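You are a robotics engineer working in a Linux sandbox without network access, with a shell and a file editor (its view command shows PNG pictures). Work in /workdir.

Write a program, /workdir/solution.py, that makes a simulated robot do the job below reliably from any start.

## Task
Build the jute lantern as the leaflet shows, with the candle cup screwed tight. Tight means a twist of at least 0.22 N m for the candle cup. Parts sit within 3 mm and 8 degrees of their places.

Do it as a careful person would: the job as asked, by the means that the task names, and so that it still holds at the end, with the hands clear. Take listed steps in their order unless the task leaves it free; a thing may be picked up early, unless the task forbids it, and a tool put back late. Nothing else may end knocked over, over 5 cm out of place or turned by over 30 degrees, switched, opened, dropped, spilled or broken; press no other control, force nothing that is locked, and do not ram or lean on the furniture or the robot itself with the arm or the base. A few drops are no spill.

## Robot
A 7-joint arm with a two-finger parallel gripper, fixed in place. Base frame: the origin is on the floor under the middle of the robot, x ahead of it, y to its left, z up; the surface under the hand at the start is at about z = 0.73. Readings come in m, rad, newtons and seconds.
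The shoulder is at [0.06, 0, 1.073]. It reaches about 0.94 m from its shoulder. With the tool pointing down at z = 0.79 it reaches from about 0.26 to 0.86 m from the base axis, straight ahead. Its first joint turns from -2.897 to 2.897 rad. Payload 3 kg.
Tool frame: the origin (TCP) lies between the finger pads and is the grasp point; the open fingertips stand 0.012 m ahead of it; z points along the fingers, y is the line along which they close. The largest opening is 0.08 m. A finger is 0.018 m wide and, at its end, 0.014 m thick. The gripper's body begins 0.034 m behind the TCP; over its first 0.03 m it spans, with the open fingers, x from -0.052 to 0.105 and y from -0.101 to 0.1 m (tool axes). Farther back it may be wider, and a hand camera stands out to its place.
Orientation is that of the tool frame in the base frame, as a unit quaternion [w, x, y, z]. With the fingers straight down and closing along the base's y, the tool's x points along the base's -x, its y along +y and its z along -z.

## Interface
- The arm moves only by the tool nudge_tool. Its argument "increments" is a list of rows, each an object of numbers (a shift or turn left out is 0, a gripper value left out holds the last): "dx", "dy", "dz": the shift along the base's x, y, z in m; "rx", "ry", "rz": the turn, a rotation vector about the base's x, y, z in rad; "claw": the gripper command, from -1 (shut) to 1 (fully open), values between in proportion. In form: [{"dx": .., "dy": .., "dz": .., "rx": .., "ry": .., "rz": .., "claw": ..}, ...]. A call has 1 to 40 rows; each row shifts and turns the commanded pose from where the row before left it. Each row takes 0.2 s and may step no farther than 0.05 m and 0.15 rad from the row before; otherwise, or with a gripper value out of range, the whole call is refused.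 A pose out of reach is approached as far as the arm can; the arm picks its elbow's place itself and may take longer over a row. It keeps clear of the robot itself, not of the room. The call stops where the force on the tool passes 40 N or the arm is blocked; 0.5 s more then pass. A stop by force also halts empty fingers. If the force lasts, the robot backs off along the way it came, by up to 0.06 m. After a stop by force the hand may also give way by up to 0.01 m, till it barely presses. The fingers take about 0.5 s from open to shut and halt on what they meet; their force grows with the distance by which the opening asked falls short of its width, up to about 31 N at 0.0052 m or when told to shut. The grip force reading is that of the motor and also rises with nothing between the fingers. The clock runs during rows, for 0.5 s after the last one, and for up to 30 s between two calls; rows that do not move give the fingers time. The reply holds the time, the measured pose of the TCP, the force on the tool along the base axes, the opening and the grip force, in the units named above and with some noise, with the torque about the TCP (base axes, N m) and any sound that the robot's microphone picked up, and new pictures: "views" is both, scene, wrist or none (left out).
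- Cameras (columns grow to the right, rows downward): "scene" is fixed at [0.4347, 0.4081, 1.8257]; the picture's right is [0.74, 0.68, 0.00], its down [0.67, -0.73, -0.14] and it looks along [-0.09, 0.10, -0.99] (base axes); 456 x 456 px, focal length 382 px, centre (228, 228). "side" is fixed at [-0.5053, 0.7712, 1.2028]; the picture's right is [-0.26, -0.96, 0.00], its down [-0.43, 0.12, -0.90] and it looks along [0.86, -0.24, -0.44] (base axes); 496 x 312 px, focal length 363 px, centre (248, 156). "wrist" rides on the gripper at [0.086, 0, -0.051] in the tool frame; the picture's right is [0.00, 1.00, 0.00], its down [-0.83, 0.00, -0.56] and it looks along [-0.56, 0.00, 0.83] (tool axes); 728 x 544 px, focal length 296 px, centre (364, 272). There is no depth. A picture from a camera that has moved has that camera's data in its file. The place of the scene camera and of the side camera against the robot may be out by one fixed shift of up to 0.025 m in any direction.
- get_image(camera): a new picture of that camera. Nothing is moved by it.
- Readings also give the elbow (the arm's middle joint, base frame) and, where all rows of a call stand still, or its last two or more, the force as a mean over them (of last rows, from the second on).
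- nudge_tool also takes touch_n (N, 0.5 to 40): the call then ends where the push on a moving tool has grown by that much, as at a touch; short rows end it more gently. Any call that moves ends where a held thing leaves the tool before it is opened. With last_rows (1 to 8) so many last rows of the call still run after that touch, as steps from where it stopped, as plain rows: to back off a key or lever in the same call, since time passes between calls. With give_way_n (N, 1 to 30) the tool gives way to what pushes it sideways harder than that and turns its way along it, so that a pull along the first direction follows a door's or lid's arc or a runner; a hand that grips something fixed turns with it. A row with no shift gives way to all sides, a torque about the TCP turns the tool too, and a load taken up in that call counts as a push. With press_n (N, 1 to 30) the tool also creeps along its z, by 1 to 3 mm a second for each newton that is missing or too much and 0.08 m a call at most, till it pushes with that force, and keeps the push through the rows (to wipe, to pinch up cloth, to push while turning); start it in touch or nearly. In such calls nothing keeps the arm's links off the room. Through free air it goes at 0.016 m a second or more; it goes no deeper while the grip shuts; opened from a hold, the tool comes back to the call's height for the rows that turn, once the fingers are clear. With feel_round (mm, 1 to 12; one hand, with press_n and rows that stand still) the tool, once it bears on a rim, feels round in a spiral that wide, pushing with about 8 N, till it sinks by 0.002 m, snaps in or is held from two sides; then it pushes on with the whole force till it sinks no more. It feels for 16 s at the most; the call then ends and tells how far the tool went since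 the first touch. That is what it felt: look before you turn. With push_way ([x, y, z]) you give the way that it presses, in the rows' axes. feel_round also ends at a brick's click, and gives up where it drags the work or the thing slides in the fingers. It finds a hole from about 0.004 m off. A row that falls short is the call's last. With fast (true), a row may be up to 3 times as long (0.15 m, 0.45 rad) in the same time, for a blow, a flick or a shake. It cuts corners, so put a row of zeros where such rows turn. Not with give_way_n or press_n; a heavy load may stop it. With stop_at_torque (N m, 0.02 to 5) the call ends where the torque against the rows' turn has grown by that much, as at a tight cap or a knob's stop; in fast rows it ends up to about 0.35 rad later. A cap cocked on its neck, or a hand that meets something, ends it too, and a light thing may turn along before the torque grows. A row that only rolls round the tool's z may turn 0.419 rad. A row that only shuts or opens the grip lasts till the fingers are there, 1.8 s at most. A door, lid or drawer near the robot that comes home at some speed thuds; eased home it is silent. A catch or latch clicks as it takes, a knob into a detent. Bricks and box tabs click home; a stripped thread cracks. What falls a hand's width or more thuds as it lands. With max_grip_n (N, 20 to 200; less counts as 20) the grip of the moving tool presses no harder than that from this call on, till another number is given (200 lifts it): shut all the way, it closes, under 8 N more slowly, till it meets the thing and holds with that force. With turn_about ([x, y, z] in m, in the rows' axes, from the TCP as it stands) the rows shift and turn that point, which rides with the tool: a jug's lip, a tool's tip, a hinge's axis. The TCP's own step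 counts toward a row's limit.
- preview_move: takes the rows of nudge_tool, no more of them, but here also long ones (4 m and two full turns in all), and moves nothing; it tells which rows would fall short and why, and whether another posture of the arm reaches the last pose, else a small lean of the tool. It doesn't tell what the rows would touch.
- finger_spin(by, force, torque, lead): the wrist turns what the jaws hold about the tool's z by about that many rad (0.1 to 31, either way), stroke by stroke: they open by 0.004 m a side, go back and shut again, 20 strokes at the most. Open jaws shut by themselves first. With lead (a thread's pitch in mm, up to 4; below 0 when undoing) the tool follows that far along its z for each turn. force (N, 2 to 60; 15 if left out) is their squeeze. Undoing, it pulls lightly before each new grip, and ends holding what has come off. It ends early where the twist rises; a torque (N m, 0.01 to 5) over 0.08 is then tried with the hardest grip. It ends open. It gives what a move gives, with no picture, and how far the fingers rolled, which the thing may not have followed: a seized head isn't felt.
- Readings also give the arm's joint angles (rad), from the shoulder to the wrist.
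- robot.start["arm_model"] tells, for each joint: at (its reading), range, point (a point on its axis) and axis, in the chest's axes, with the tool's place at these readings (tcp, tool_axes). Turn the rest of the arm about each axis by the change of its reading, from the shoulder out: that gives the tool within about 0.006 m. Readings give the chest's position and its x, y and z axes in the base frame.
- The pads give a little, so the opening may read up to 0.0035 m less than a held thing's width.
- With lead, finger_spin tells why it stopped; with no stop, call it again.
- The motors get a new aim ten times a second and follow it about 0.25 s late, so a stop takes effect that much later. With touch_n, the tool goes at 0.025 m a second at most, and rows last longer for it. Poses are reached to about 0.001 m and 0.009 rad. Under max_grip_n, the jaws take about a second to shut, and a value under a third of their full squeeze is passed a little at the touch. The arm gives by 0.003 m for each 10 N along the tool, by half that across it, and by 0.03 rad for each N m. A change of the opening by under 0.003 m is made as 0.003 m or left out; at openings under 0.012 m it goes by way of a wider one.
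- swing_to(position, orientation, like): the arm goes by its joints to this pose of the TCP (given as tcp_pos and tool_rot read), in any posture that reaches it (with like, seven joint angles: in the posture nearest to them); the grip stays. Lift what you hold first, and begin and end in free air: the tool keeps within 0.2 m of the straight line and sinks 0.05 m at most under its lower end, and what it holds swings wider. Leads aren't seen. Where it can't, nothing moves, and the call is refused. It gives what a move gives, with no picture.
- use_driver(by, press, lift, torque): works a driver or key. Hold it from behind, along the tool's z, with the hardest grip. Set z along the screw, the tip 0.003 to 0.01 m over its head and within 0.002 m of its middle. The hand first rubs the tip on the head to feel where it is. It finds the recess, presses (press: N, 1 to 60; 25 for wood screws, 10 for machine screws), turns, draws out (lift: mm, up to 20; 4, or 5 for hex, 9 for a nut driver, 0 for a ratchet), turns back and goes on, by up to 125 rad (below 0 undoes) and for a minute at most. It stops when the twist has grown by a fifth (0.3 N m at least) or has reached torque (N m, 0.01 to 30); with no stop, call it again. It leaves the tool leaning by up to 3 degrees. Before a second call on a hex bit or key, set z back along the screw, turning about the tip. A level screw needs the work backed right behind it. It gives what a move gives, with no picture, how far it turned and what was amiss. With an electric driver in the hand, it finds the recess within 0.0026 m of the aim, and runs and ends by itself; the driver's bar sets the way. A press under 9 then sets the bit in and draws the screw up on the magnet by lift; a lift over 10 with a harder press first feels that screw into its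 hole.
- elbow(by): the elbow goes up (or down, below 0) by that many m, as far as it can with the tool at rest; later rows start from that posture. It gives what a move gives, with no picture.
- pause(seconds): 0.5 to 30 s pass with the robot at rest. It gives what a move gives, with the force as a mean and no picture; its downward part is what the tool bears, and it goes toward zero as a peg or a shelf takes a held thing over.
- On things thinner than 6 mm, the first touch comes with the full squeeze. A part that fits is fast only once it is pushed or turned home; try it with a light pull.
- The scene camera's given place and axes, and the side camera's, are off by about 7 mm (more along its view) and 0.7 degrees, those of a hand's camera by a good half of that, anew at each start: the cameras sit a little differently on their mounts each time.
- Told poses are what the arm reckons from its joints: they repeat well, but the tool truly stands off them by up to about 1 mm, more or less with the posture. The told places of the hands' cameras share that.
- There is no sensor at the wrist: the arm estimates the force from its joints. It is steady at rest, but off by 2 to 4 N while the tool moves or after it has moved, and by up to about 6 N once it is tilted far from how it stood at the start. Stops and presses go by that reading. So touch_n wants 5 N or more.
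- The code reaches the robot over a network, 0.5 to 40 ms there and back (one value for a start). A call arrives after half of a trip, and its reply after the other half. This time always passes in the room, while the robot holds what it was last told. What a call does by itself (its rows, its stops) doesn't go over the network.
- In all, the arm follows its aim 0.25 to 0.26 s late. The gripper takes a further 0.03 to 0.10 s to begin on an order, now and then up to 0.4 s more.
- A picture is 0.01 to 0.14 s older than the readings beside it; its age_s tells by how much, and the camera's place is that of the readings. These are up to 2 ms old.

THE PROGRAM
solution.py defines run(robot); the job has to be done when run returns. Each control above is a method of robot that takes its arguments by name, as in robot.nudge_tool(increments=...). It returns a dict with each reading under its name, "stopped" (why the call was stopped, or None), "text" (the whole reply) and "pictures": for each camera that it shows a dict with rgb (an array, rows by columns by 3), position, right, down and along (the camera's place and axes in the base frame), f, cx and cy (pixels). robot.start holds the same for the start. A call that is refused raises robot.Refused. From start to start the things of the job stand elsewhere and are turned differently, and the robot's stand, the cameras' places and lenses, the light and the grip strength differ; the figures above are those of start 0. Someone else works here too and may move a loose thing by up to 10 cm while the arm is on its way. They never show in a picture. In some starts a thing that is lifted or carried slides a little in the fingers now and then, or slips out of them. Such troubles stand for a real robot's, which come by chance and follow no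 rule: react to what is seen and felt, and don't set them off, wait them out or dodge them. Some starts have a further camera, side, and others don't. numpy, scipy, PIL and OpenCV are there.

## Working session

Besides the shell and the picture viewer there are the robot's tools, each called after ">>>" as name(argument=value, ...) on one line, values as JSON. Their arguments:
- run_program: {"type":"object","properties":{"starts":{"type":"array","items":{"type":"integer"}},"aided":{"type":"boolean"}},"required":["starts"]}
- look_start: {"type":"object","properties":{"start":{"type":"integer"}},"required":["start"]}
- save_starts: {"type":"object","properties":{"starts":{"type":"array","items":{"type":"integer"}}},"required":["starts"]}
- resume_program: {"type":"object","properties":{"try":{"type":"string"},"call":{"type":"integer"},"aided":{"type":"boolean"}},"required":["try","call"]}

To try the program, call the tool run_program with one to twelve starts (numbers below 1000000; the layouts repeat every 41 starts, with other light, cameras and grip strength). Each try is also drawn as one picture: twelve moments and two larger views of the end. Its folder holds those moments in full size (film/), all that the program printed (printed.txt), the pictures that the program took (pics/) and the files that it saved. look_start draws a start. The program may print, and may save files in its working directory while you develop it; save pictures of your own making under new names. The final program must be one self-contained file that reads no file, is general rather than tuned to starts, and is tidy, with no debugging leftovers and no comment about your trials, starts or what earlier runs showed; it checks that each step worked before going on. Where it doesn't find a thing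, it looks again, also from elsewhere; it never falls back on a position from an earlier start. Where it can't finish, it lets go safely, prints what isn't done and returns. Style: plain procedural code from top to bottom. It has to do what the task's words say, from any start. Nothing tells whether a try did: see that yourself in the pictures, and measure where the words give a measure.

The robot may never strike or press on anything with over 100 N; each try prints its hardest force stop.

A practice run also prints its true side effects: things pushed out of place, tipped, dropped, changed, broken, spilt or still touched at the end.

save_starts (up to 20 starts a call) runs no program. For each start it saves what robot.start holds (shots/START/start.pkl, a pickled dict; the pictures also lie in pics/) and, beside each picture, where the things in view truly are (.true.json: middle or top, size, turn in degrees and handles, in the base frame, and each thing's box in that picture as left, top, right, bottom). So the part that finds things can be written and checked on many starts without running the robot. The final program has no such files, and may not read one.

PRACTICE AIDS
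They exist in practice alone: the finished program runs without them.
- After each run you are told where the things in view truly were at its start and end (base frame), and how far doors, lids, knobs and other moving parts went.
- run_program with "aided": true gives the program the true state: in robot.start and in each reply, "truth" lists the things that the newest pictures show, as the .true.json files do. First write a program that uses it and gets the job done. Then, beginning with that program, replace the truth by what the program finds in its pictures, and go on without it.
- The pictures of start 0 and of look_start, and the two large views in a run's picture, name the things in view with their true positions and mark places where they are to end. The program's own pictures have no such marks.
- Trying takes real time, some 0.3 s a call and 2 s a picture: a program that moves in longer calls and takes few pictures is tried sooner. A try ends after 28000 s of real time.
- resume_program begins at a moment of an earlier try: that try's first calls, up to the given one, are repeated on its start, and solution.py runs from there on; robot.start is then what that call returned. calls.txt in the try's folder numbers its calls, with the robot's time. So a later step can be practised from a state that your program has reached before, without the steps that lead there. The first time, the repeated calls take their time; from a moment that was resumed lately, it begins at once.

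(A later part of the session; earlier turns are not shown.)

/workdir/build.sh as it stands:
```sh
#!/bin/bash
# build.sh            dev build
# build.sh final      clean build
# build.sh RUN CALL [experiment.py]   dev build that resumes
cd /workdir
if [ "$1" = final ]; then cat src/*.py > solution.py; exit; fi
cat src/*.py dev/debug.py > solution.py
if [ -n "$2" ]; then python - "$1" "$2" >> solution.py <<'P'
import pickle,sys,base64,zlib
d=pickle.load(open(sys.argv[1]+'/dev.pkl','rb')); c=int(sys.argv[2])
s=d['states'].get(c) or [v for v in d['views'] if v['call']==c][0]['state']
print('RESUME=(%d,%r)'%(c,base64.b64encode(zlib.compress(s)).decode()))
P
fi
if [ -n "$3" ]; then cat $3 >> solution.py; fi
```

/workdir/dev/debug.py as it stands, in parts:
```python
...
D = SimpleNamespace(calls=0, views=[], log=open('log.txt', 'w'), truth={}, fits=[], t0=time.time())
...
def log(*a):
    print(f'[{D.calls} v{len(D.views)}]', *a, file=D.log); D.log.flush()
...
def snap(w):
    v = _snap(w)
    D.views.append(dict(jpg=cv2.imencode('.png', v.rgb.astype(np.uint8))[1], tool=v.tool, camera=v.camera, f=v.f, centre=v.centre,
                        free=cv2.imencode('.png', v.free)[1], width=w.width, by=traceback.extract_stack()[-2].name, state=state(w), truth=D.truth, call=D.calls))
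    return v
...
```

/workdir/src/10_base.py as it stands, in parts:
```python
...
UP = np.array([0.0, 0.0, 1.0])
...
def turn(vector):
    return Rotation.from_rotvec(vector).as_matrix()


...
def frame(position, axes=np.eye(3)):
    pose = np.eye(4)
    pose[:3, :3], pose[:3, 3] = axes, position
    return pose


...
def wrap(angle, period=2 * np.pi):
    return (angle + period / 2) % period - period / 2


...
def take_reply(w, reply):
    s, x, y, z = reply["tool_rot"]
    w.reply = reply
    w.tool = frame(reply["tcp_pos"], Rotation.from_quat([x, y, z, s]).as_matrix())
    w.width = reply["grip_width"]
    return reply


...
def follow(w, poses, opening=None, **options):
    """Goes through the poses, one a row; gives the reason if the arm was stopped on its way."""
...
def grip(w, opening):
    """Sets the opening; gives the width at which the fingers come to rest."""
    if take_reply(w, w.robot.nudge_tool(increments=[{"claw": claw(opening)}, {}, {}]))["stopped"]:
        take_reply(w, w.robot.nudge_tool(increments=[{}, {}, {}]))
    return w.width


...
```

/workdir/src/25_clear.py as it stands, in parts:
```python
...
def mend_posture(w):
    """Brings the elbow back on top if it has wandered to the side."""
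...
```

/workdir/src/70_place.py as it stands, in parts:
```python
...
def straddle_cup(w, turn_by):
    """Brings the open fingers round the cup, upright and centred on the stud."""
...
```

View /workdir/v/a.png

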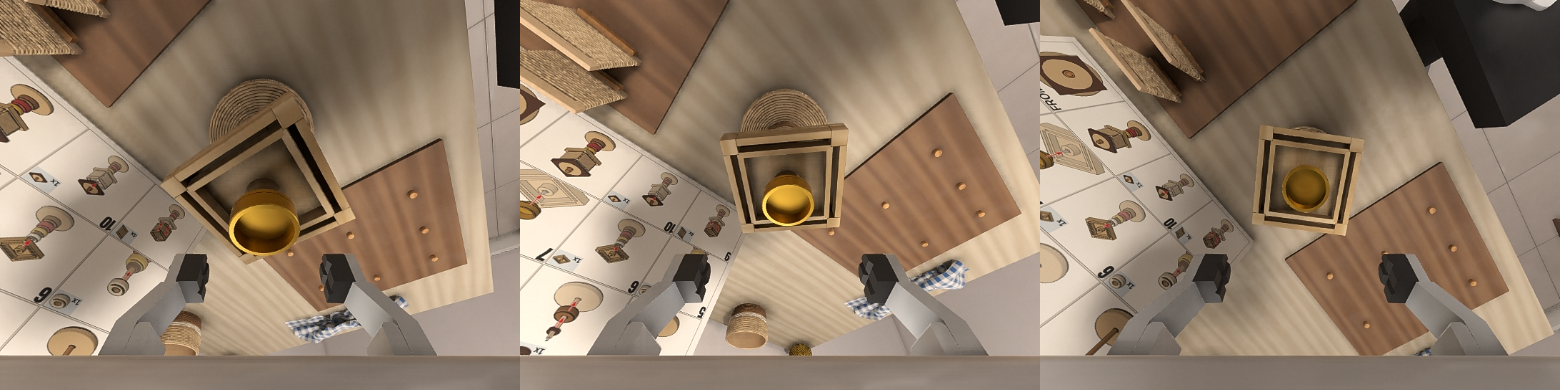

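```bash
cd /workdir; cat > dev/x.py <<'P'
def experiment(w):
    def tell(tag):
        snap(w); log(tag, [(t['name'][-4:], t['yaw'], t['centre']) for t in D.truth if t['name'][-4:] in (' cup', 'loor')], 'T', w.reply['ft_torque'])
    for n in range(5):
        straddle_cup(w, 0.8)
        r = take_reply(w, w.robot.finger_spin(by=6.3, force=20, torque=0.3, lead=1.0))
        if n > 2: log(r['text'][:420].replace('\n', ' | '))
        tell('spin %d' % n)
        if r['stopped']: break
    straddle_cup(w, 2.0); grip(w, 0.0); tell('gripped')
    for n in range(6):
        follow(w, [frame(w.tool[:3, 3], turn(-UP * a) @ w.tool[:3, :3]) for a in (0.05, 0.1)])
        t = w.reply['ft_torque']; tell('turn %s' % t)
    grip(w, 0.06); tell('open')
P
./build.sh runs/043_start60 298 dev/x.py
```

```text
(no output)
```

>>> resume_program(try="043_start60", call=298, aided=true)

```text
start 60: the program ran to its end; ended at 674 s after 34 calls; force stops 0; side effects: none; picture: runs/044_start60/film.png
truly, at the start (base frame, m): wound drum middle [0.519, 0.349, 0.749], turned 67.0 degrees; walnut disc middle [0.371, 0.451, 0.743], turned -71.0 degrees; wound drum middle [0.435, 0.455, 0.749], turned -90.0 degrees; walnut disc middle [0.325, 0.365, 0.743], turned -90.0 degrees; wound drum middle [0.501, 0.485, 0.748], turned -5.0 degrees; walnut disc middle [0.455, 0.244, 0.743], turned -131.0 degrees; wound drum middle [0.42, 0.345, 0.747], turned -35.0 degrees; slotted lantern floor middle [0.338, -0.108, 0.748], turned -26.0 degrees; battery candle middle [0.43, -0.368, 0.764], turned 86.0 degrees; wound shade panel middle [0.521, -0.149, 0.783], turned -89.0 degrees; wound shade panel middle [0.571, -0.148, 0.783], turned -89.0 degrees; wound shade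 panel middle [0.524, -0.289, 0.783], turned -89.0 degrees; wound shade panel middle [0.574, -0.288, 0.783], turned -89.0 degrees; lantern roof middle [0.322, -0.284, 0.756], turned 104.0 degrees; candle cup middle [0.451, -0.16, 0.75], turned 91.0 degrees; lantern foot middle [0.465, 0.07, 0.813], turned -90.0 degrees
truly, at the end (base frame, m): wound drum middle [0.467, 0.077, 0.765], turned -103.0 degrees; walnut disc middle [0.466, 0.078, 0.843], turned 93.0 degrees; wound drum middle [0.467, 0.077, 0.797], turned 144.0 degrees; walnut disc middle [0.466, 0.077, 0.813], turned 99.0 degrees; wound drum middle [0.467, 0.078, 0.828], turned -177.0 degrees; walnut disc middle [0.467, 0.077, 0.781], turned 81.0 degrees; wound drum middle [0.466, 0.078, 0.857], turned 153.0 degrees; slotted lantern floor middle [0.466, 0.077, 0.876], turned -128.0 degrees; battery candle middle [0.43, -0.368, 0.764], turned 86.0 degrees; wound shade panel middle [0.521, -0.149, 0.783], turned -89.0 degrees; wound shade panel middle [0.571, -0.148, 0.783], turned -89.0 degrees; wound shade panel middle [0.524, -0.289, 0.783], turned -89.0 degrees; wound shade panel middle [0.574, -0.288, 0.783], turned -89.0 degrees; lantern roof middle [0.322, -0.284, 0.756], turned 104.0 degrees; candle cup middle [0.467, 0.077, 0.898], turned -125.0 degrees; lantern foot middle [0.467, 0.077, 0.813], turned 144.0 degrees
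```

```bash
cd /workdir; cut -c1-480 runs/044_start60/log.txt
```

```text
[300 v1] locate e=0.85 top [464.6, 69.3, 886.0] moved [-0.6, 0.1, -0.0] yaw -1.5 lean [-0.07 -0.04]
[302 v1] finger_spin {'by': 6.3, 'force': 20, 'torque': 0.3, 'lead': 1.0} None [0.4649, 0.0694, 0.9066] 6.301 [-0.94 -0.24  1.17  2.68  0.4   0.6   2.07]
[303 v2] spin 0 [('loor', -2.0, [0.465, 0.07, 0.875]), (' cup', 157.0, [0.465, 0.07, 0.901])] T [0.23, 0.16, -0.1]
[305 v2] finger_spin {'by': 6.3, 'force': 20, 'torque': 0.3, 'lead': 1.0} None [0.4649, 0.0699, 0.9057] 6.301 [-0.92 -0.22  1.14  2.67  0.39  0.6  -0.41]
[306 v3] spin 1 [('loor', -2.0, [0.465, 0.07, 0.876]), (' cup', 152.0, [0.465, 0.07, 0.9])] T [-0.13, 0.35, -0.03]
[308 v3] finger_spin {'by': 6.3, 'force': 20, 'torque': 0.3, 'lead': 1.0} None [0.4647, 0.0694, 0.906] 6.301 [-0.95 -0.24  1.18  2.68  0.41  0.6   2.07]
[309 v4] spin 2 [('loor', -2.0, [0.465, 0.07, 0.876]), (' cup', 152.0, [0.465, 0.07, 0.899])] T [-0.08, 0.01, -0.07]
[311 v4] finger_spin {'by': 6.3, 'force': 20, 'torque': 0.3, 'lead': 1.0} None [0.465, 0.0696, 0.9068] 6.301 [-0.92 -0.22  1.14  2.67  0.37  0.61 -0.41]
[311 v4] t: 613.4 | tcp_pos: [0.465, 0.0696, 0.9068] | tool_rot: [-0.004, -0.152, 0.988, 0.005] | force: [1.8, 0.0, -1.3] | mean force: [1.3, 0.08, -1.05] | ft_torque: [-0.1, 0.36, -0.03] | grip_width: 0.0645 | finger_force: 0.0 | joint angles: [-0.918, -0.22, 1.138, 2.669, 0.372, 0.606, -0.407] | elbow: [0.0978, 0.073, 1.3891] | chest position: [-0.0001, -0.0001, 1.0729] | chest axes: [[1.0, 0.0, 0.0], [0.0, 1.0, 0.0], [0.0, 0.0, 1.0]] | fingers ro
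[312 v5] spin 3 [('loor', -2.0, [0.465, 0.07, 0.876]), (' cup', 152.0, [0.465, 0.07, 0.898])] T [-0.1, 0.36, -0.03]
[314 v5] finger_spin {'by': 6.3, 'force': 20, 'torque': 0.3, 'lead': 1.0} the twist at the wrist rose to the torque asked for [0.4587, 0.0677, 0.9066] 4.398 [-0.57 -0.17  0.78  2.71  0.23  0.56 -0.62]
[314 v5] t: 654.0 | tcp_pos: [0.4587, 0.0677, 0.9066] | tool_rot: [0.004, -0.308, 0.951, 0.0] | force: [0.7, 0.2, -1.4] | mean force: [0.61, 0.29, -1.43] | ft_torque: [-0.08, 0.1, -0.18] | grip_width: 0.0662 | finger_force: 0.1 | joint angles: [-0.572, -0.168, 0.777, 2.709, 0.229, 0.555, -0.623] | elbow: [0.0961, 0.046, 1.394] | chest position: [-0.0001, -0.0001, 1.0729] | chest axes: [[1.0, 0.0, 0.0], [0.0, 1.0, 0.0], [0.0, 0.0, 1.0]] | fingers rol
[315 v6] spin 4 [('loor', -100.0, [0.452, 0.064, 0.876]), (' cup', -92.0, [0.452, 0.064, 0.898])] T [-0.08, 0.1, -0.18]
[318 v7] gripped [('loor', -100.0, [0.461, 0.067, 0.878]), (' cup', -92.0, [0.462, 0.068, 0.9])] T [0.12, 0.24, -0.06]
[320 v8] turn [0.15, 0.16, 0.11] [('loor', -102.0, [0.461, 0.068, 0.879]), (' cup', -97.0, [0.462, 0.068, 0.901])] T [0.08, 0.11, 0.08]
[322 v9] turn [-0.01, 0.43, 0.01] [('loor', -105.0, [0.46, 0.068, 0.878]), (' cup', -103.0, [0.461, 0.068, 0.9])] T [0.06, 0.44, 0.02]
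[324 v10] turn [0.01, 0.26, -0.26] [('loor', -112.0, [0.461, 0.07, 0.878]), (' cup', -109.0, [0.462, 0.07, 0.9])] T [0.04, 0.02, -0.21]
[326 v11] turn [0.18, -0.16, 0.09] [('loor', -117.0, [0.463, 0.071, 0.878]), (' cup', -114.0, [0.463, 0.07, 0.9])] T [0.09, -0.22, 0.06]
[328 v12] turn [-0.11, -0.38, 0.02] [('loor', -122.0, [0.464, 0.071, 0.878]), (' cup', -120.0, [0.464, 0.07, 0.9])] T [-0.04, -0.48, 0.08]
[330 v13] turn [-0.12, -0.67, 0.26] [('loor', -128.0, [0.466, 0.071, 0.878]), (' cup', -125.0, [0.465, 0.07, 0.9])] T [-0.11, -0.53, 0.26]
[332 v14] open [('loor', -128.0, [0.466, 0.077, 0.876]), (' cup', -125.0, [0.467, 0.077, 0.898])] T [0.04, 0.49, -0.08]
```

```bash
cd /workdir; cat > dev/x.py <<'P'
def experiment(w):
    def tell(tag):
        snap(w); log(tag, [(t['name'][-4:], t['yaw'], t['centre']) for t in D.truth if t['name'][-4:] in (' cup', 'loor')], 'T', w.reply['ft_torque'])
    mend_posture(w)
    for n in range(6):
        straddle_cup(w, 0.8)
        r = take_reply(w, w.robot.finger_spin(by=6.3, force=20, torque=0.2, lead=1.0))
        tell('spin %d' % n)
        if r['stopped']: break
    for torque in (0.22, 0.25, 0.3, 0.35, 0.4, 0.5):
        straddle_cup(w, 0.8)
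        r = take_reply(w, w.robot.finger_spin(by=0.6, force=20, torque=torque, lead=1.0))
        tell('torque %.2f' % torque)
P
./build.sh runs/043_start60 298 dev/x.py
```

```text
(no output)
```

>>> resume_program(try="043_start60", call=298, aided=true)

```text
start 60: the program ran to its end; ended at 710 s after 35 calls; force stops 0; side effects: none; picture: runs/045_start60/film.png
truly, at the start (base frame, m): wound drum middle [0.519, 0.349, 0.749], turned 67.0 degrees; walnut disc middle [0.371, 0.451, 0.743], turned -71.0 degrees; wound drum middle [0.435, 0.455, 0.749], turned -90.0 degrees; walnut disc middle [0.325, 0.365, 0.743], turned -90.0 degrees; wound drum middle [0.501, 0.485, 0.748], turned -5.0 degrees; walnut disc middle [0.455, 0.244, 0.743], turned -131.0 degrees; wound drum middle [0.42, 0.345, 0.747], turned -35.0 degrees; slotted lantern floor middle [0.338, -0.108, 0.748], turned -26.0 degrees; battery candle middle [0.43, -0.368, 0.764], turned 86.0 degrees; wound shade panel middle [0.521, -0.149, 0.783], turned -89.0 degrees; wound shade panel middle [0.571, -0.148, 0.783], turned -89.0 degrees; wound shade panel middle [0.524, -0.289, 0.783], turned -89.0 degrees; wound shade panel middle [0.574, -0.288, 0.783], turned -89.0 degrees; lantern roof middle [0.322, -0.284, 0.756], turned 104.0 degrees; candle cup middle [0.451, -0.16, 0.75], turned 91.0 degrees; lantern foot middle [0.465, 0.07, 0.813], turned -90.0 degrees
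truly, at the end (base frame, m): wound drum middle [0.461, 0.07, 0.765], turned -9.0 degrees; walnut disc middle [0.461, 0.07, 0.843], turned -173.0 degrees; wound drum middle [0.461, 0.07, 0.797], turned -122.0 degrees; walnut disc middle [0.462, 0.069, 0.813], turned -167.0 degrees; wound drum middle [0.461, 0.07, 0.828], turned -83.0 degrees; walnut disc middle [0.462, 0.07, 0.781], turned 175.0 degrees; wound drum middle [0.461, 0.07, 0.857], turned -113.0 degrees; slotted lantern floor middle [0.461, 0.07, 0.876], turned -34.0 degrees; battery candle middle [0.43, -0.368, 0.764], turned 86.0 degrees; wound shade panel middle [0.521, -0.149, 0.783], turned -89.0 degrees; wound shade panel middle [0.571, -0.148, 0.783], turned -89.0 degrees; wound shade panel middle [0.524, -0.289, 0.783], turned -89.0 degrees; wound shade panel middle [0.574, -0.288, 0.783], turned -89.0 degrees; lantern roof middle [0.322, -0.284, 0.756], turned 104.0 degrees; candle cup middle [0.461, 0.07, 0.898], turned 8.0 degrees; lantern foot middle [0.461, 0.07, 0.813], turned -122.0 degrees
```

```bash
cd /workdir; cut -c1-260 runs/045_start60/log.txt | sed "s/{'by.*'lead': 1.0}//"
```

```text
[300 v1] locate e=0.85 top [464.6, 69.2, 886.2] moved [-0.5, 0.0, 0.1] yaw -1.5 lean [-0.06 -0.04]
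[302 v1] finger_spin  None [0.4648, 0.0695, 0.9068] 6.301 [-0.95 -0.24  1.18  2.68  0.4   0.6   2.08]
[303 v2] spin 0 [('loor', -2.0, [0.465, 0.07, 0.875]), (' cup', 157.0, [0.465, 0.07, 0.901])] T [0.2, 0.07, -0.06]
[305 v2] finger_spin  None [0.4647, 0.0696, 0.9057] 6.301 [-0.92 -0.22  1.14  2.68  0.39  0.59 -0.42]
[306 v3] spin 1 [('loor', -2.0, [0.465, 0.07, 0.876]), (' cup', 153.0, [0.465, 0.07, 0.9])] T [-0.09, 0.28, -0.06]
[308 v3] finger_spin  None [0.4649, 0.0701, 0.9068] 6.301 [-0.94 -0.24  1.17  2.67  0.4   0.6   2.07]
[309 v4] spin 2 [('loor', -2.0, [0.465, 0.07, 0.876]), (' cup', 153.0, [0.465, 0.07, 0.899])] T [-0.11, 0.09, -0.07]
[311 v4] finger_spin  None [0.4649, 0.0698, 0.9056] 6.301 [-0.93 -0.22  1.15  2.67  0.39  0.6  -0.41]
[312 v5] spin 3 [('loor', -2.0, [0.465, 0.07, 0.876]), (' cup', 152.0, [0.464, 0.07, 0.898])] T [-0.01, 0.25, -0.15]
[314 v5] finger_spin  the twist at the wrist rose to the torque asked for [0.4651, 0.0701, 0.9073] 1.274 [-0.73 -0.17  0.94  2.68  0.26  0.57 -0.66]
[315 v6] spin 4 [('loor', -1.0, [0.464, 0.07, 0.876]), (' cup', 82.0, [0.464, 0.07, 0.898])] T [-0.01, 0.16, -0.05]
[317 v6] finger_spin  the twist at the wrist rose to the torque asked for [0.4645, 0.0696, 0.9077] 0.017 [-0.68 -0.16  0.89  2.68  0.24  0.57 -0.77]
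[318 v7] torque 0.22 [('loor', -1.0, [0.464, 0.07, 0.876]), (' cup', 68.0, [0.464, 0.07, 0.898])] T [-0.03, 0.09, -0.12]
[320 v7] finger_spin  the twist at the wrist rose to the torque asked for [0.4646, 0.0696, 0.9079] 0.017 [-0.64 -0.16  0.84  2.69  0.22  0.57 -0.9 ]
[321 v8] torque 0.25 [('loor', -5.0, [0.464, 0.07, 0.876]), (' cup', 67.0, [0.464, 0.07, 0.898])] T [-0.22, -0.01, 0.1]
[323 v8] finger_spin  the twist at the wrist rose to the torque asked for [0.4646, 0.0699, 0.9077] 0.017 [-0.63 -0.16  0.83  2.69  0.21  0.57 -0.86]
[324 v9] torque 0.30 [('loor', -7.0, [0.464, 0.07, 0.876]), (' cup', 65.0, [0.464, 0.07, 0.898])] T [0.21, -0.07, -0.03]
[326 v9] finger_spin  the twist at the wrist rose to the torque asked for [0.4637, 0.0694, 0.9078] 0.017 [-0.63 -0.16  0.83  2.69  0.22  0.57 -0.65]
[327 v10] torque 0.35 [('loor', -9.0, [0.463, 0.069, 0.876]), (' cup', 53.0, [0.463, 0.07, 0.898])] T [-0.23, 0.08, -0.05]
[329 v10] finger_spin  None [0.4639, 0.0695, 0.9087] 0.593 [-0.41 -0.13  0.6   2.69  0.14  0.57 -0.3 ]
[330 v11] torque 0.40 [('loor', -18.0, [0.463, 0.069, 0.876]), (' cup', 38.0, [0.463, 0.07, 0.898])] T [0.04, 0.13, -0.03]
[332 v11] finger_spin  None [0.4635, 0.0691, 0.9084] 0.593 [-0.22 -0.12  0.41  2.69  0.09  0.56 -0.26]
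[333 v12] torque 0.50 [('loor', -34.0, [0.461, 0.07, 0.876]), (' cup', 8.0, [0.461, 0.07, 0.898])] T [-0.08, 0.04, 0.04]
```

```bash
cd /workdir; cat > dev/x.py <<'P'
def experiment(w):
    def tell(tag):
        snap(w); T = {t['name'][-4:]: t for t in D.truth}
        log(tag, 'floor', T['loor']['yaw'], 'rel', wrap(T[' cup']['yaw'] - T['loor']['yaw'], 360), 'z', T[' cup']['centre'][2], 'Tz', w.reply['ft_torque'][2], 'F', w.reply['force'])
    for n in range(4):
        straddle_cup(w, 0.8)
        r = take_reply(w, w.robot.finger_spin(by=6.3 if n < 3 else 5.5, force=20, torque=0.2, lead=1.0))
    for k in range(2):
        straddle_cup(w, 2.0); tell('open'); grip(w, 0.0); tell('gripped')
        take_reply(w, w.robot.nudge_tool(increments=[{'dz': -0.001}] * 4 + [{}] * 2)); tell('pressed')
        for n in range(18):
            r = take_reply(w, w.robot.nudge_tool(increments=[{'rz': -0.05}] * 3))
            tell('turn Tmove %s' % r['ft_torque'][2])
        grip(w, 0.06); tell('open')
P
./build.sh runs/043_start60 298 dev/x.py
```

```text
(no output)
```

>>> resume_program(try="043_start60", call=298, aided=true)

```text
start 60: the program ran to its end; ended at 703 s after 99 calls; force stops 0; side effects: none; picture: runs/046_start60/film.png
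truly, at the start (base frame, m): wound drum middle [0.519, 0.349, 0.749], turned 67.0 degrees; walnut disc middle [0.371, 0.451, 0.743], turned -71.0 degrees; wound drum middle [0.435, 0.455, 0.749], turned -90.0 degrees; walnut disc middle [0.325, 0.365, 0.743], turned -90.0 degrees; wound drum middle [0.501, 0.485, 0.748], turned -5.0 degrees; walnut disc middle [0.455, 0.244, 0.743], turned -131.0 degrees; wound drum middle [0.42, 0.345, 0.747], turned -35.0 degrees; slotted lantern floor middle [0.338, -0.108, 0.748], turned -26.0 degrees; battery candle middle [0.43, -0.368, 0.764], turned 86.0 degrees; wound shade panel middle [0.521, -0.149, 0.783], turned -89.0 degrees; wound shade panel middle [0.571, -0.148, 0.783], turned -89.0 degrees; wound shade panel middle [0.524, -0.289, 0.783], turned -89.0 degrees; wound shade panel middle [0.574, -0.288, 0.783], turned -89.0 degrees; lantern roof middle [0.322, -0.284, 0.756], turned 104.0 degrees; candle cup middle [0.451, -0.16, 0.75], turned 91.0 degrees; lantern foot middle [0.465, 0.07, 0.813], turned -90.0 degrees
truly, at the end (base frame, m): wound drum middle [0.465, 0.07, 0.765], turned 23.0 degrees; walnut disc middle [0.464, 0.07, 0.843], turned -143.0 degrees; wound drum middle [0.465, 0.07, 0.797], turned -91.0 degrees; walnut disc middle [0.465, 0.07, 0.813], turned -137.0 degrees; wound drum middle [0.464, 0.07, 0.828], turned -53.0 degrees; walnut disc middle [0.465, 0.07, 0.781], turned -153.0 degrees; wound drum middle [0.464, 0.07, 0.857], turned -83.0 degrees; slotted lantern floor middle [0.465, 0.07, 0.876], turned -4.0 degrees; battery candle middle [0.43, -0.368, 0.764], turned 86.0 degrees; wound shade panel middle [0.521, -0.149, 0.783], turned -89.0 degrees; wound shade panel middle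 [0.571, -0.148, 0.783], turned -89.0 degrees; wound shade panel middle [0.524, -0.289, 0.783], turned -89.0 degrees; wound shade panel middle [0.574, -0.288, 0.783], turned -89.0 degrees; lantern roof middle [0.322, -0.284, 0.756], turned 104.0 degrees; candle cup middle [0.465, 0.07, 0.898], turned -111.0 degrees; lantern foot middle [0.465, 0.07, 0.813], turned -90.0 degrees
```

```bash
cd /workdir; cut -c1-200 runs/046_start60/log.txt | sed "s/{'by.*'lead': 1.0}//"
```

```text
[300 v1] locate e=0.84 top [464.6, 69.2, 886.2] moved [-0.6, 0.0, 0.1] yaw -1.5 lean [-0.06 -0.04]
[302 v1] finger_spin  None [0.465, 0.0696, 0.9065] 6.301 [-0.95 -0.24  1.18  2.67  0.4   0.6   2.07]
[304 v1] finger_spin  None [0.4651, 0.0696, 0.9062] 6.301 [-0.92 -0.22  1.14  2.67  0.39  0.59 -0.41]
[306 v1] finger_spin  None [0.4649, 0.0696, 0.9075] 6.301 [-0.95 -0.25  1.18  2.67  0.41  0.6   2.07]
[308 v1] finger_spin  None [0.4648, 0.0695, 0.9071] 5.498 [-1.21 -0.65  1.47  2.62  0.94  0.85  1.56]
[311 v2] open floor -2.0 rel -161.0 z 0.898 Tz 0.07 F [0.6, 0.2, 1.1]
[313 v3] gripped floor -2.0 rel -161.0 z 0.898 Tz 0.16 F [1.2, 1.6, -0.4]
[315 v4] pressed floor -2.0 rel -161.0 z 0.898 Tz 0.16 F [-3.2, 1.0, 11.0]
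[317 v5] turn Tmove 0.05 floor -2.0 rel -169.0 z 0.898 Tz -0.01 F [-3.8, 0.0, 11.6]
[319 v6] turn Tmove -0.22 floor -2.0 rel -178.0 z 0.898 Tz -0.19 F [-4.1, 2.2, 10.4]
[321 v7] turn Tmove -0.05 floor -2.0 rel 173.0 z 0.898 Tz -0.07 F [-3.3, -0.8, 11.5]
[323 v8] turn Tmove -0.14 floor -2.0 rel 165.0 z 0.898 Tz -0.16 F [-3.2, -1.0, 11.9]
[325 v9] turn Tmove 0.12 floor -2.0 rel 156.0 z 0.898 Tz 0.04 F [-4.6, -1.4, 12.5]
[327 v10] turn Tmove 0.03 floor -2.0 rel 148.0 z 0.898 Tz -0.06 F [-6.6, 0.1, 12.7]
[329 v11] turn Tmove -0.18 floor -3.0 rel 140.0 z 0.898 Tz -0.18 F [-4.5, -1.9, 11.8]
[331 v12] turn Tmove 0.02 floor -3.0 rel 132.0 z 0.898 Tz -0.01 F [-4.4, -0.5, 9.9]
[333 v13] turn Tmove 0.0 floor -3.0 rel 123.0 z 0.898 Tz 0.0 F [-6.1, 0.2, 11.6]
[335 v14] turn Tmove 0.05 floor -3.0 rel 115.0 z 0.898 Tz 0.04 F [-6.4, -1.0, 12.7]
[337 v15] turn Tmove -0.05 floor -3.0 rel 106.0 z 0.898 Tz -0.13 F [-5.3, 0.9, 10.6]
[339 v16] turn Tmove -0.18 floor -3.0 rel 97.0 z 0.898 Tz -0.12 F [-4.9, -1.1, 11.6]
[341 v17] turn Tmove -0.03 floor -3.0 rel 89.0 z 0.898 Tz -0.09 F [-3.5, -0.4, 11.9]
[343 v18] turn Tmove -0.13 floor -4.0 rel 81.0 z 0.898 Tz -0.12 F [-5.6, 0.6, 12.9]
[345 v19] turn Tmove -0.02 floor -4.0 rel 73.0 z 0.898 Tz -0.05 F [-6.8, -0.2, 12.5]
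[347 v20] turn Tmove -0.17 floor -4.0 rel 64.0 z 0.897 Tz -0.21 F [-4.6, 0.1, 8.4]
[349 v21] turn Tmove -0.03 floor -4.0 rel 56.0 z 0.897 Tz -0.07 F [-1.8, 0.9, 8.1]
[351 v22] turn Tmove -0.09 floor -4.0 rel 47.0 z 0.897 Tz -0.09 F [-5.5, 0.3, 9.2]
[353 v23] open floor -4.0 rel 47.0 z 0.898 Tz -0.1 F [-1.0, 0.4, -1.2]
[355 v24] open floor -4.0 rel 47.0 z 0.898 Tz -0.15 F [0.5, 1.0, -1.3]
[357 v25] gripped floor -4.0 rel 47.0 z 0.898 Tz -0.18 F [3.5, 0.3, -0.3]
[359 v26] pressed floor -4.0 rel 47.0 z 0.897 Tz -0.07 F [-3.6, 1.2, 8.0]
[361 v27] turn Tmove 0.06 floor -4.0 rel 38.0 z 0.897 Tz 0.03 F [-4.5, 0.7, 6.6]
[363 v28] turn Tmove -0.09 floor -4.0 rel 30.0 z 0.897 Tz -0.12 F [-3.7, -1.0, 6.8]
[365 v29] turn Tmove -0.02 floor -4.0 rel 21.0 z 0.897 Tz 0.01 F [-2.7, -4.5, 7.3]
[367 v30] turn Tmove -0.08 floor -4.0 rel 13.0 z 0.897 Tz -0.14 F [-3.4, -5.0, 6.2]
[369 v31] turn Tmove 0.01 floor -4.0 rel 4.0 z 0.897 Tz 0.01 F [-3.2, -1.8, 7.2]
[371 v32] turn Tmove -0.1 floor -4.0 rel -4.0 z 0.897 Tz -0.1 F [-4.7, -1.6, 6.8]
[373 v33] turn Tmove -0.17 floor -4.0 rel -13.0 z 0.897 Tz -0.23 F [-5.1, -2.7, 7.0]
[375 v34] turn Tmove -0.15 floor -4.0 rel -21.0 z 0.897 Tz -0.15 F [-4.1, -2.3, 8.3]
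[377 v35] turn Tmove 0.0 floor -4.0 rel -30.0 z 0.897 Tz -0.06 F [-3.7, -0.9, 6.9]
[379 v36] turn Tmove -0.04 floor -4.0 rel -39.0 z 0.897 Tz -0.01 F [-2.4, -0.8, 7.5]
[381 v37] turn Tmove 0.02 floor -4.0 rel -47.0 z 0.897 Tz 0.04 F [-4.7, -0.2, 6.5]
[383 v38] turn Tmove -0.02 floor -4.0 rel -56.0 z 0.897 Tz 0.01 F [-4.3, -0.2, 8.9]
[385 v39] turn Tmove -0.02 floor -4.0 rel -64.0 z 0.897 Tz 0.07 F [-4.7, 1.3, 6.5]
[387 v40] turn Tmove 0.06 floor -4.0 rel -73.0 z 0.897 Tz -0.02 F [-5.5, -0.3, 7.3]
[389 v41] turn Tmove -0.34 floor -4.0 rel -81.0 z 0.897 Tz -0.3 F [-3.9, -0.4, 8.6]
[391 v42] turn Tmove 0.05 floor -4.0 rel -90.0 z 0.897 Tz 0.03 F [-5.2, -0.8, 7.6]
[393 v43] turn Tmove 0.12 floor -4.0 rel -99.0 z 0.897 Tz 0.11 F [-3.2, -1.2, 8.3]
[395 v44] turn Tmove -0.19 floor -4.0 rel -107.0 z 0.897 Tz -0.22 F [-3.4, -0.7, 7.4]
[397 v45] open floor -4.0 rel -107.0 z 0.898 Tz -0.08 F [-0.5, 1.7, -1.5]
```

```bash
cd /workdir; ls runs | tr '\n' ' '; echo; ls dev; grep -il "torque\|Tz" runs/*/printed.txt runs/*/log.txt 2>/dev/null | head -30
```

```text
002_start0 003_start0 004_start0 005_start0 006_start0 007_start0 008_start0 009_start0 010_start0 011_start0 012_start0 013_start0 014_start0 015_start0 016_start0 017_start1 018_start1 019_start0 019_start10 019_start11 019_start12 019_start2 019_start3 019_start4 019_start5 019_start6 019_start7 019_start8 019_start9 020_start1 021_start1 022_start1 023_start1 024_start1 025_start1 026_start0 026_start2 026_start3 026_start7 027_start0 027_start3 027_start4 027_start5 028_start0 029_start0 030_start0 030_start10 030_start4 030_start6 030_start8 030_start9 031_start11 031_start12 031_start13 031_start14 031_start15 031_start16 031_start17 031_start18 032_start1 032_start12 032_start2 032_start3 032_start5 032_start7 033_start1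 033_start12 033_start15 033_start2 033_start5 033_start8 034_start1 035_start5 036_start12 037_start12 038_start12 039_start12 040_start12 041_start12 042_start12 043_start41 043_start47 043_start52 043_start54 043_start58 043_start60 044_start60 045_start60 046_start60 
collect.py
debug.py
ds.py
env.py
feet.pkl
geo.py
inject.py
lib.py
lib2.py
mounts.pkl
sum.py
t_cal.py
t_col.py
t_f2.py
t_find.py
t_foot.py
t_g2.py
t_leaf.py
t_m.py
t_peg.py
t_rum.py
t_ten.py
t_v.py
tile.py
vis.py
x.py
x_drop.py
x_drop2.py
x_res.py
zoom.py
runs/002_start0/printed.txt
runs/003_start0/printed.txt
runs/008_start0/printed.txt
runs/009_start0/printed.txt
runs/022_start1/log.txt
runs/024_start1/log.txt
runs/025_start1/log.txt
runs/026_start2/log.txt
runs/026_start3/log.txt
runs/026_start7/log.txt
runs/027_start3/log.txt
runs/027_start5/log.txt
runs/030_start0/log.txt
runs/030_start10/log.txt
runs/030_start4/log.txt
runs/030_start6/log.txt
runs/030_start8/log.txt
runs/030_start9/log.txt
runs/031_start11/log.txt
runs/031_start12/log.txt
runs/031_start13/log.txt
runs/031_start14/log.txt
runs/031_start15/log.txt
runs/031_start16/log.txt
runs/031_start17/log.txt
runs/031_start18/log.txt
runs/033_start1/log.txt
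runs/033_start12/log.txt
runs/033_start15/log.txt
runs/033_start2/log.txt
```

```bash
cd /workdir; for r in 008_start0 009_start0; do echo "== $r"; wc -l runs/$r/printed.txt; cut -c1-170 runs/$r/printed.txt | tail -32; done; for r in 024_start1 025_start1; do echo "== $r"; cut -c1-170 runs/$r/log.txt | sed "s/{'by.*'lead': 1.0}//" | tail -28; done
```

```text
== 008_start0
68 runs/008_start0/printed.txt
strokes: 3
stopped: the arm has no room for the strokes
spin 229.4 [0.3493, 0.5211, 0.9096] [-0.002  0.005 -2.545] [1.2, 0.7, 1.4] [-0.05, 0.18, -0.02] 0.0437 17.9 the arm has no room for the strokes [('fingers rolled', 0.0), 
t: 229.4
tcp_pos: [0.3493, 0.5211, 0.9096]
tool_rot: [-0.002, 0.77, 0.637, 0.0]
force: [1.2, 0.7, 1.4]
ft_torque: [-0.05, 0.18, -0.02]
grip_width: 0.0437
finger_force: 17.9
joint angles: [2.236, 1.648, -1.705, 1.932, 1.599, 1.726, 2.07]
elbow: [-0.0699, 0.299, 1.0599]
chest position: [0.0001, 0.0, 1.073]
chest axes: [[1.0, 0.0, 0.0], [0.0, 1.0, 0.0], [0.0, 0.0, 1.0]]
fingers rolled: 0.0
strokes: 3
stopped: the arm has no room for the strokes
spin 251.9 [0.3493, 0.5211, 0.9096] [-0.002  0.005 -2.545] [1.3, 0.6, 1.6] [-0.06, 0.2, -0.02] 0.0437 18.6 the arm has no room for the strokes [('fingers rolled', 0.0), (
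t: 251.9
tcp_pos: [0.3493, 0.5211, 0.9096]
tool_rot: [-0.002, 0.77, 0.637, 0.0]
force: [1.3, 0.6, 1.6]
ft_torque: [-0.06, 0.2, -0.02]
grip_width: 0.0437
finger_force: 18.6
joint angles: [2.236, 1.648, -1.705, 1.932, 1.599, 1.726, 2.07]
elbow: [-0.0699, 0.299, 1.0599]
chest position: [0.0001, 0.0, 1.073]
chest axes: [[1.0, 0.0, 0.0], [0.0, 1.0, 0.0], [0.0, 0.0, 1.0]]
fingers rolled: 0.0
strokes: 3
stopped: the arm has no room for the strokes
== 009_start0
10 runs/009_start0/printed.txt
spin 183.6 [0.3498, 0.5199, 0.9084] [ 0.001 -0.006 -0.024] [1.2, 0.9, 0.7] [-0.13, 0.06, -0.06] 0.0669 0.1  [('mean force', [1.09, 1.04, 0.82]), ('fingers rolled', 6.301)
[0.778, 0.365, 0.295, 2.046, -0.159, 0.75, 0.904]
spin 212.2 [0.3499, 0.5199, 0.9075] [ 0.003 -0.004 -0.04 ] [-0.7, 2.2, 0.6] [-0.23, -0.14, -0.06] 0.0669 0.1  [('mean force', [-0.79, 1.98, 0.55]), ('fingers rolled', 6.3
[0.778, 0.367, 0.293, 2.044, -0.155, 0.75, 0.918]
spin 241.4 [0.3496, 0.5196, 0.9057] [ 0.006 -0.001 -0.072] [1.5, 2.3, 2.1] [-0.18, 0.05, -0.1] 0.0669 0.1  [('mean force', [1.48, 2.36, 2.04]), ('fingers rolled', 6.301),
[0.784, 0.368, 0.286, 2.047, -0.15, 0.744, 0.946]
spin 270.1 [0.3498, 0.5197, 0.9045] [ 0.001 -0.01  -0.093] [1.2, 2.3, 1.4] [-0.18, 0.06, 0.0] 0.0669 0.1  [('mean force', [1.16, 2.26, 1.27]), ('fingers rolled', 6.301), 
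[0.792, 0.372, 0.279, 2.046, -0.159, 0.744, 0.972]
spin 284.2 [0.3502, 0.5194, 0.9045] [ 0.    -0.009 -0.778] [-0.4, 1.3, -0.1] [-0.07, -0.11, -0.06] 0.0665 0.0 the twist at the wrist rose to the torque asked for [('mean 
[0.892, 0.363, 0.176, 2.046, -0.099, 0.74, 1.618]
== 024_start1
[334 v0] -1 20 [0.14, 0.07, 0.05] 0.09 0.0433 0.9043 [0.1, 1.2, 0.3] [-61.0, -49.0, -137.0]
[338 v0] -1 14 [0.2, 0.03, 0.18] 0.14 0.0429 0.9042 [2.7, -0.8, 0.9] [-64.0, -49.0, -137.0]
[342 v0] -1 8 [0.26, 0.16, 0.15] 0.19 0.0426 0.9042 [1.9, 0.9, 0.0] [-67.0, -49.0, -138.0]
[346 v0] -1 2 [0.44, 0.53, 0.28] 0.42 0.0426 0.9042 [0.3, -0.8, 0.0] [-73.0, -50.0, -138.0]
[350 v0] -1 -4 [0.38, 0.41, 0.09] 0.29 0.0426 0.9042 [0.1, -0.4, 0.8] [-79.0, -51.0, -139.0]
[354 v0] -1 -10 [0.21, 0.43, 0.11] 0.25 0.0426 0.9042 [2.1, 0.6, 1.7] [-85.0, -52.0, -140.0]
[358 v0] -1 -16 [0.28, 0.22, 0.28] 0.26 0.0426 0.9043 [-2.1, -0.3, 1.2] [-91.0, -53.0, -142.0]
[362 v0] -1 -22 [-0.01, 0.14, 0.09] 0.07 0.0426 0.9043 [-1.2, -2.6, 0.8] [-96.0, -54.0, -142.0]
[366 v0] -1 -28 [0.07, 0.26, 0.08] 0.14 0.0426 0.9043 [1.6, 0.4, 0.4] [-103.0, -56.0, -144.0]
[370 v0] -1 -35 [-0.1, -0.13, 0.15] -0.03 0.0426 0.9043 [2.7, 0.4, 1.2] [-109.0, -57.0, -145.0]
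[374 v0] -1 -40 [0.15, 0.06, 0.17] 0.13 0.0426 0.9042 [1.6, -0.3, 1.4] [-115.0, -58.0, -146.0]
[378 v0] -1 -47 [0.16, 0.06, 0.06] 0.09 0.0426 0.9042 [-2.9, 3.7, 3.2] [-121.0, -59.0, -148.0]
[382 v0] 1 -41 [-0.18, -0.09, -0.05] -0.11 0.0426 0.9043 [-0.8, -0.2, 0.7] [-117.0, -59.0, -147.0]
[386 v0] 1 -35 [-0.02, -0.17, -0.35] -0.18 0.0426 0.9043 [-0.4, 1.7, 2.1] [-111.0, -58.0, -146.0]
[390 v0] 1 -30 [-0.38, -0.29, -0.42] -0.36 0.0426 0.9044 [1.4, 2.1, 0.9] [-105.0, -57.0, -145.0]
[394 v0] 1 -23 [-0.33, -0.26, -0.25] -0.28 0.0426 0.9043 [0.0, 0.9, -0.1] [-99.0, -56.0, -144.0]
[398 v0] 1 -17 [-0.08, -0.1, -0.15] -0.11 0.0426 0.9043 [-0.3, 4.9, 2.3] [-93.0, -56.0, -144.0]
[402 v0] 1 -11 [-0.2, -0.16, -0.12] -0.16 0.0426 0.9043 [-1.4, 4.6, 1.2] [-87.0, -56.0, -144.0]
[406 v0] 1 -5 [0.04, -0.17, -0.06] -0.06 0.0426 0.9043 [-0.4, 3.4, 3.3] [-80.0, -56.0, -144.0]
[410 v0] 1 1 [-0.15, -0.12, -0.08] -0.12 0.0426 0.9043 [-1.0, 3.9, 2.3] [-75.0, -56.0, -144.0]
[414 v0] 1 7 [0.01, -0.07, -0.02] -0.03 0.0426 0.9043 [0.6, 3.8, 1.5] [-68.0, -56.0, -144.0]
[418 v0] 1 13 [0.06, -0.04, -0.02] -0.0 0.0426 0.9043 [1.6, 4.7, 0.4] [-62.0, -56.0, -144.0]
[422 v0] 1 19 [-0.07, -0.05, -0.06] -0.06 0.0426 0.9044 [-1.7, 4.1, 2.0] [-56.0, -56.0, -144.0]
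[426 v0] 1 25 [0.02, 0.02, 0.01] 0.02 0.0426 0.9044 [-1.1, 3.1, 2.7] [-50.0, -56.0, -144.0]
[430 v0] 1 31 [-0.08, -0.14, -0.15] -0.12 0.0426 0.9045 [-1.4, 4.0, 1.6] [-44.0, -56.0, -144.0]
[434 v0] 1 37 [-0.09, -0.06, -0.06] -0.07 0.0426 0.9045 [-2.0, 4.0, 0.9] [-38.0, -56.0, -144.0]
[438 v0] 1 43 [-0.09, -0.02, -0.03] -0.05 0.0426 0.9045 [0.7, 4.7, 0.9] [-32.0, -56.0, -144.0]
[442 v0] 1 49 [-0.09, 0.01, -0.06] -0.05 0.0426 0.9045 [-0.7, 5.3, 2.5] [-26.0, -56.0, -144.0]
== 025_start1
[334 v0]  T 0.4 from 0.02 stopped 9 0.06 0.0437 [-48.0, -47.0, -135.0] 87.0
[337 v0]  T 0.5 from -0.24 stopped 8 -0.12 0.0437 [-48.0, -47.0, -135.0] 87.0
[339 v0] back ([21.0, -46.0, -135.0], 156.0)
[344 v0] speed 0.1 71 0.0422 ([26.0, -46.0, -135.0], 161.0)
[347 v0]  T 0.1 from 0.02 stopped 61 -0.06 0.0422 [16.0, -46.0, -135.0] 151.0
[350 v0]  T 0.15 from -0.08 stopped 49 -0.11 0.0422 [4.0, -46.0, -135.0] 139.0
[353 v0]  T 0.2 from -0.06 stopped 33 -0.19 0.0422 [-12.0, -46.0, -135.0] 123.0
[356 v0]  T 0.25 from -0.14 stopped 24 -0.01 0.0422 [-21.0, -46.0, -135.0] 114.0
[359 v0]  T 0.3 from -0.1 stopped -2 -0.03 0.0422 [-47.0, -47.0, -135.0] 88.0
[362 v0]  T 0.35 from -0.01 stopped -27 0.22 0.0426 [-72.0, -50.0, -138.0] 66.0
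[365 v0]  T 0.4 from -0.04 - -61 0.26 0.0426 [-105.0, -54.0, -142.0] 37.0
[367 v0] back ([15.0, -53.0, -142.0], 157.0)
[370 v0] finger_spin  the twist at the wrist rose to the torque asked for [0.342, -0.3142, 0.9045] 0.367 [-0.44 -0.07 
[371 v0]   spin 0.1 ([-8.0, -53.0, -142.0], 134.0)
[373 v0] finger_spin  the twist at the wrist rose to the torque asked for [0.3422, -0.3142, 0.9045] 0.035 [-0.42 -0.07
[374 v0]   spin 0.2 ([-14.0, -53.0, -142.0], 128.0)
[376 v0] finger_spin  the twist at the wrist rose to the torque asked for [0.3421, -0.3139, 0.9044] 0.297 [-0.44 -0.07
[377 v0]   spin 0.3 ([-41.0, -56.0, -144.0], 103.0)
[379 v0] finger_spin  the twist at the wrist rose to the torque asked for [0.3419, -0.3137, 0.9043] 0.017 [-0.42 -0.0
[380 v0]   spin 0.35 ([-45.0, -56.0, -144.0], 99.0)
[382 v0] finger_spin  None [0.3415, -0.3132, 0.9048] 1.204 [-0.48 -0.08 -0.36  2.66 -0.05  0.56  0.44]
[383 v0]   spin 0.4 ([-111.0, -65.0, -153.0], 42.0)
[385 v0] finger_spin  the twist at the wrist rose to the torque asked for [0.3417, -0.312, 0.9042] 0.297 [-0.43 -0.08
[386 v0]   spin 0.45 ([-125.0, -74.0, -162.0], 37.0)
[388 v0] finger_spin  None [0.3404, -0.3102, 0.9057] 1.204 [-0.48 -0.09 -0.36  2.66 -0.06  0.56  0.44]
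[389 v0]   spin 0.5 ([-171.0, -112.0, 160.0], 29.0)
[391 v0] finger_spin  None [0.3406, -0.3063, 0.9064] 1.204 [-0.49 -0.1  -0.35  2.67 -0.06  0.56  0.46]
[392 v0]   spin 0.6 ([132.0, -161.0, 110.0], 22.0)
```

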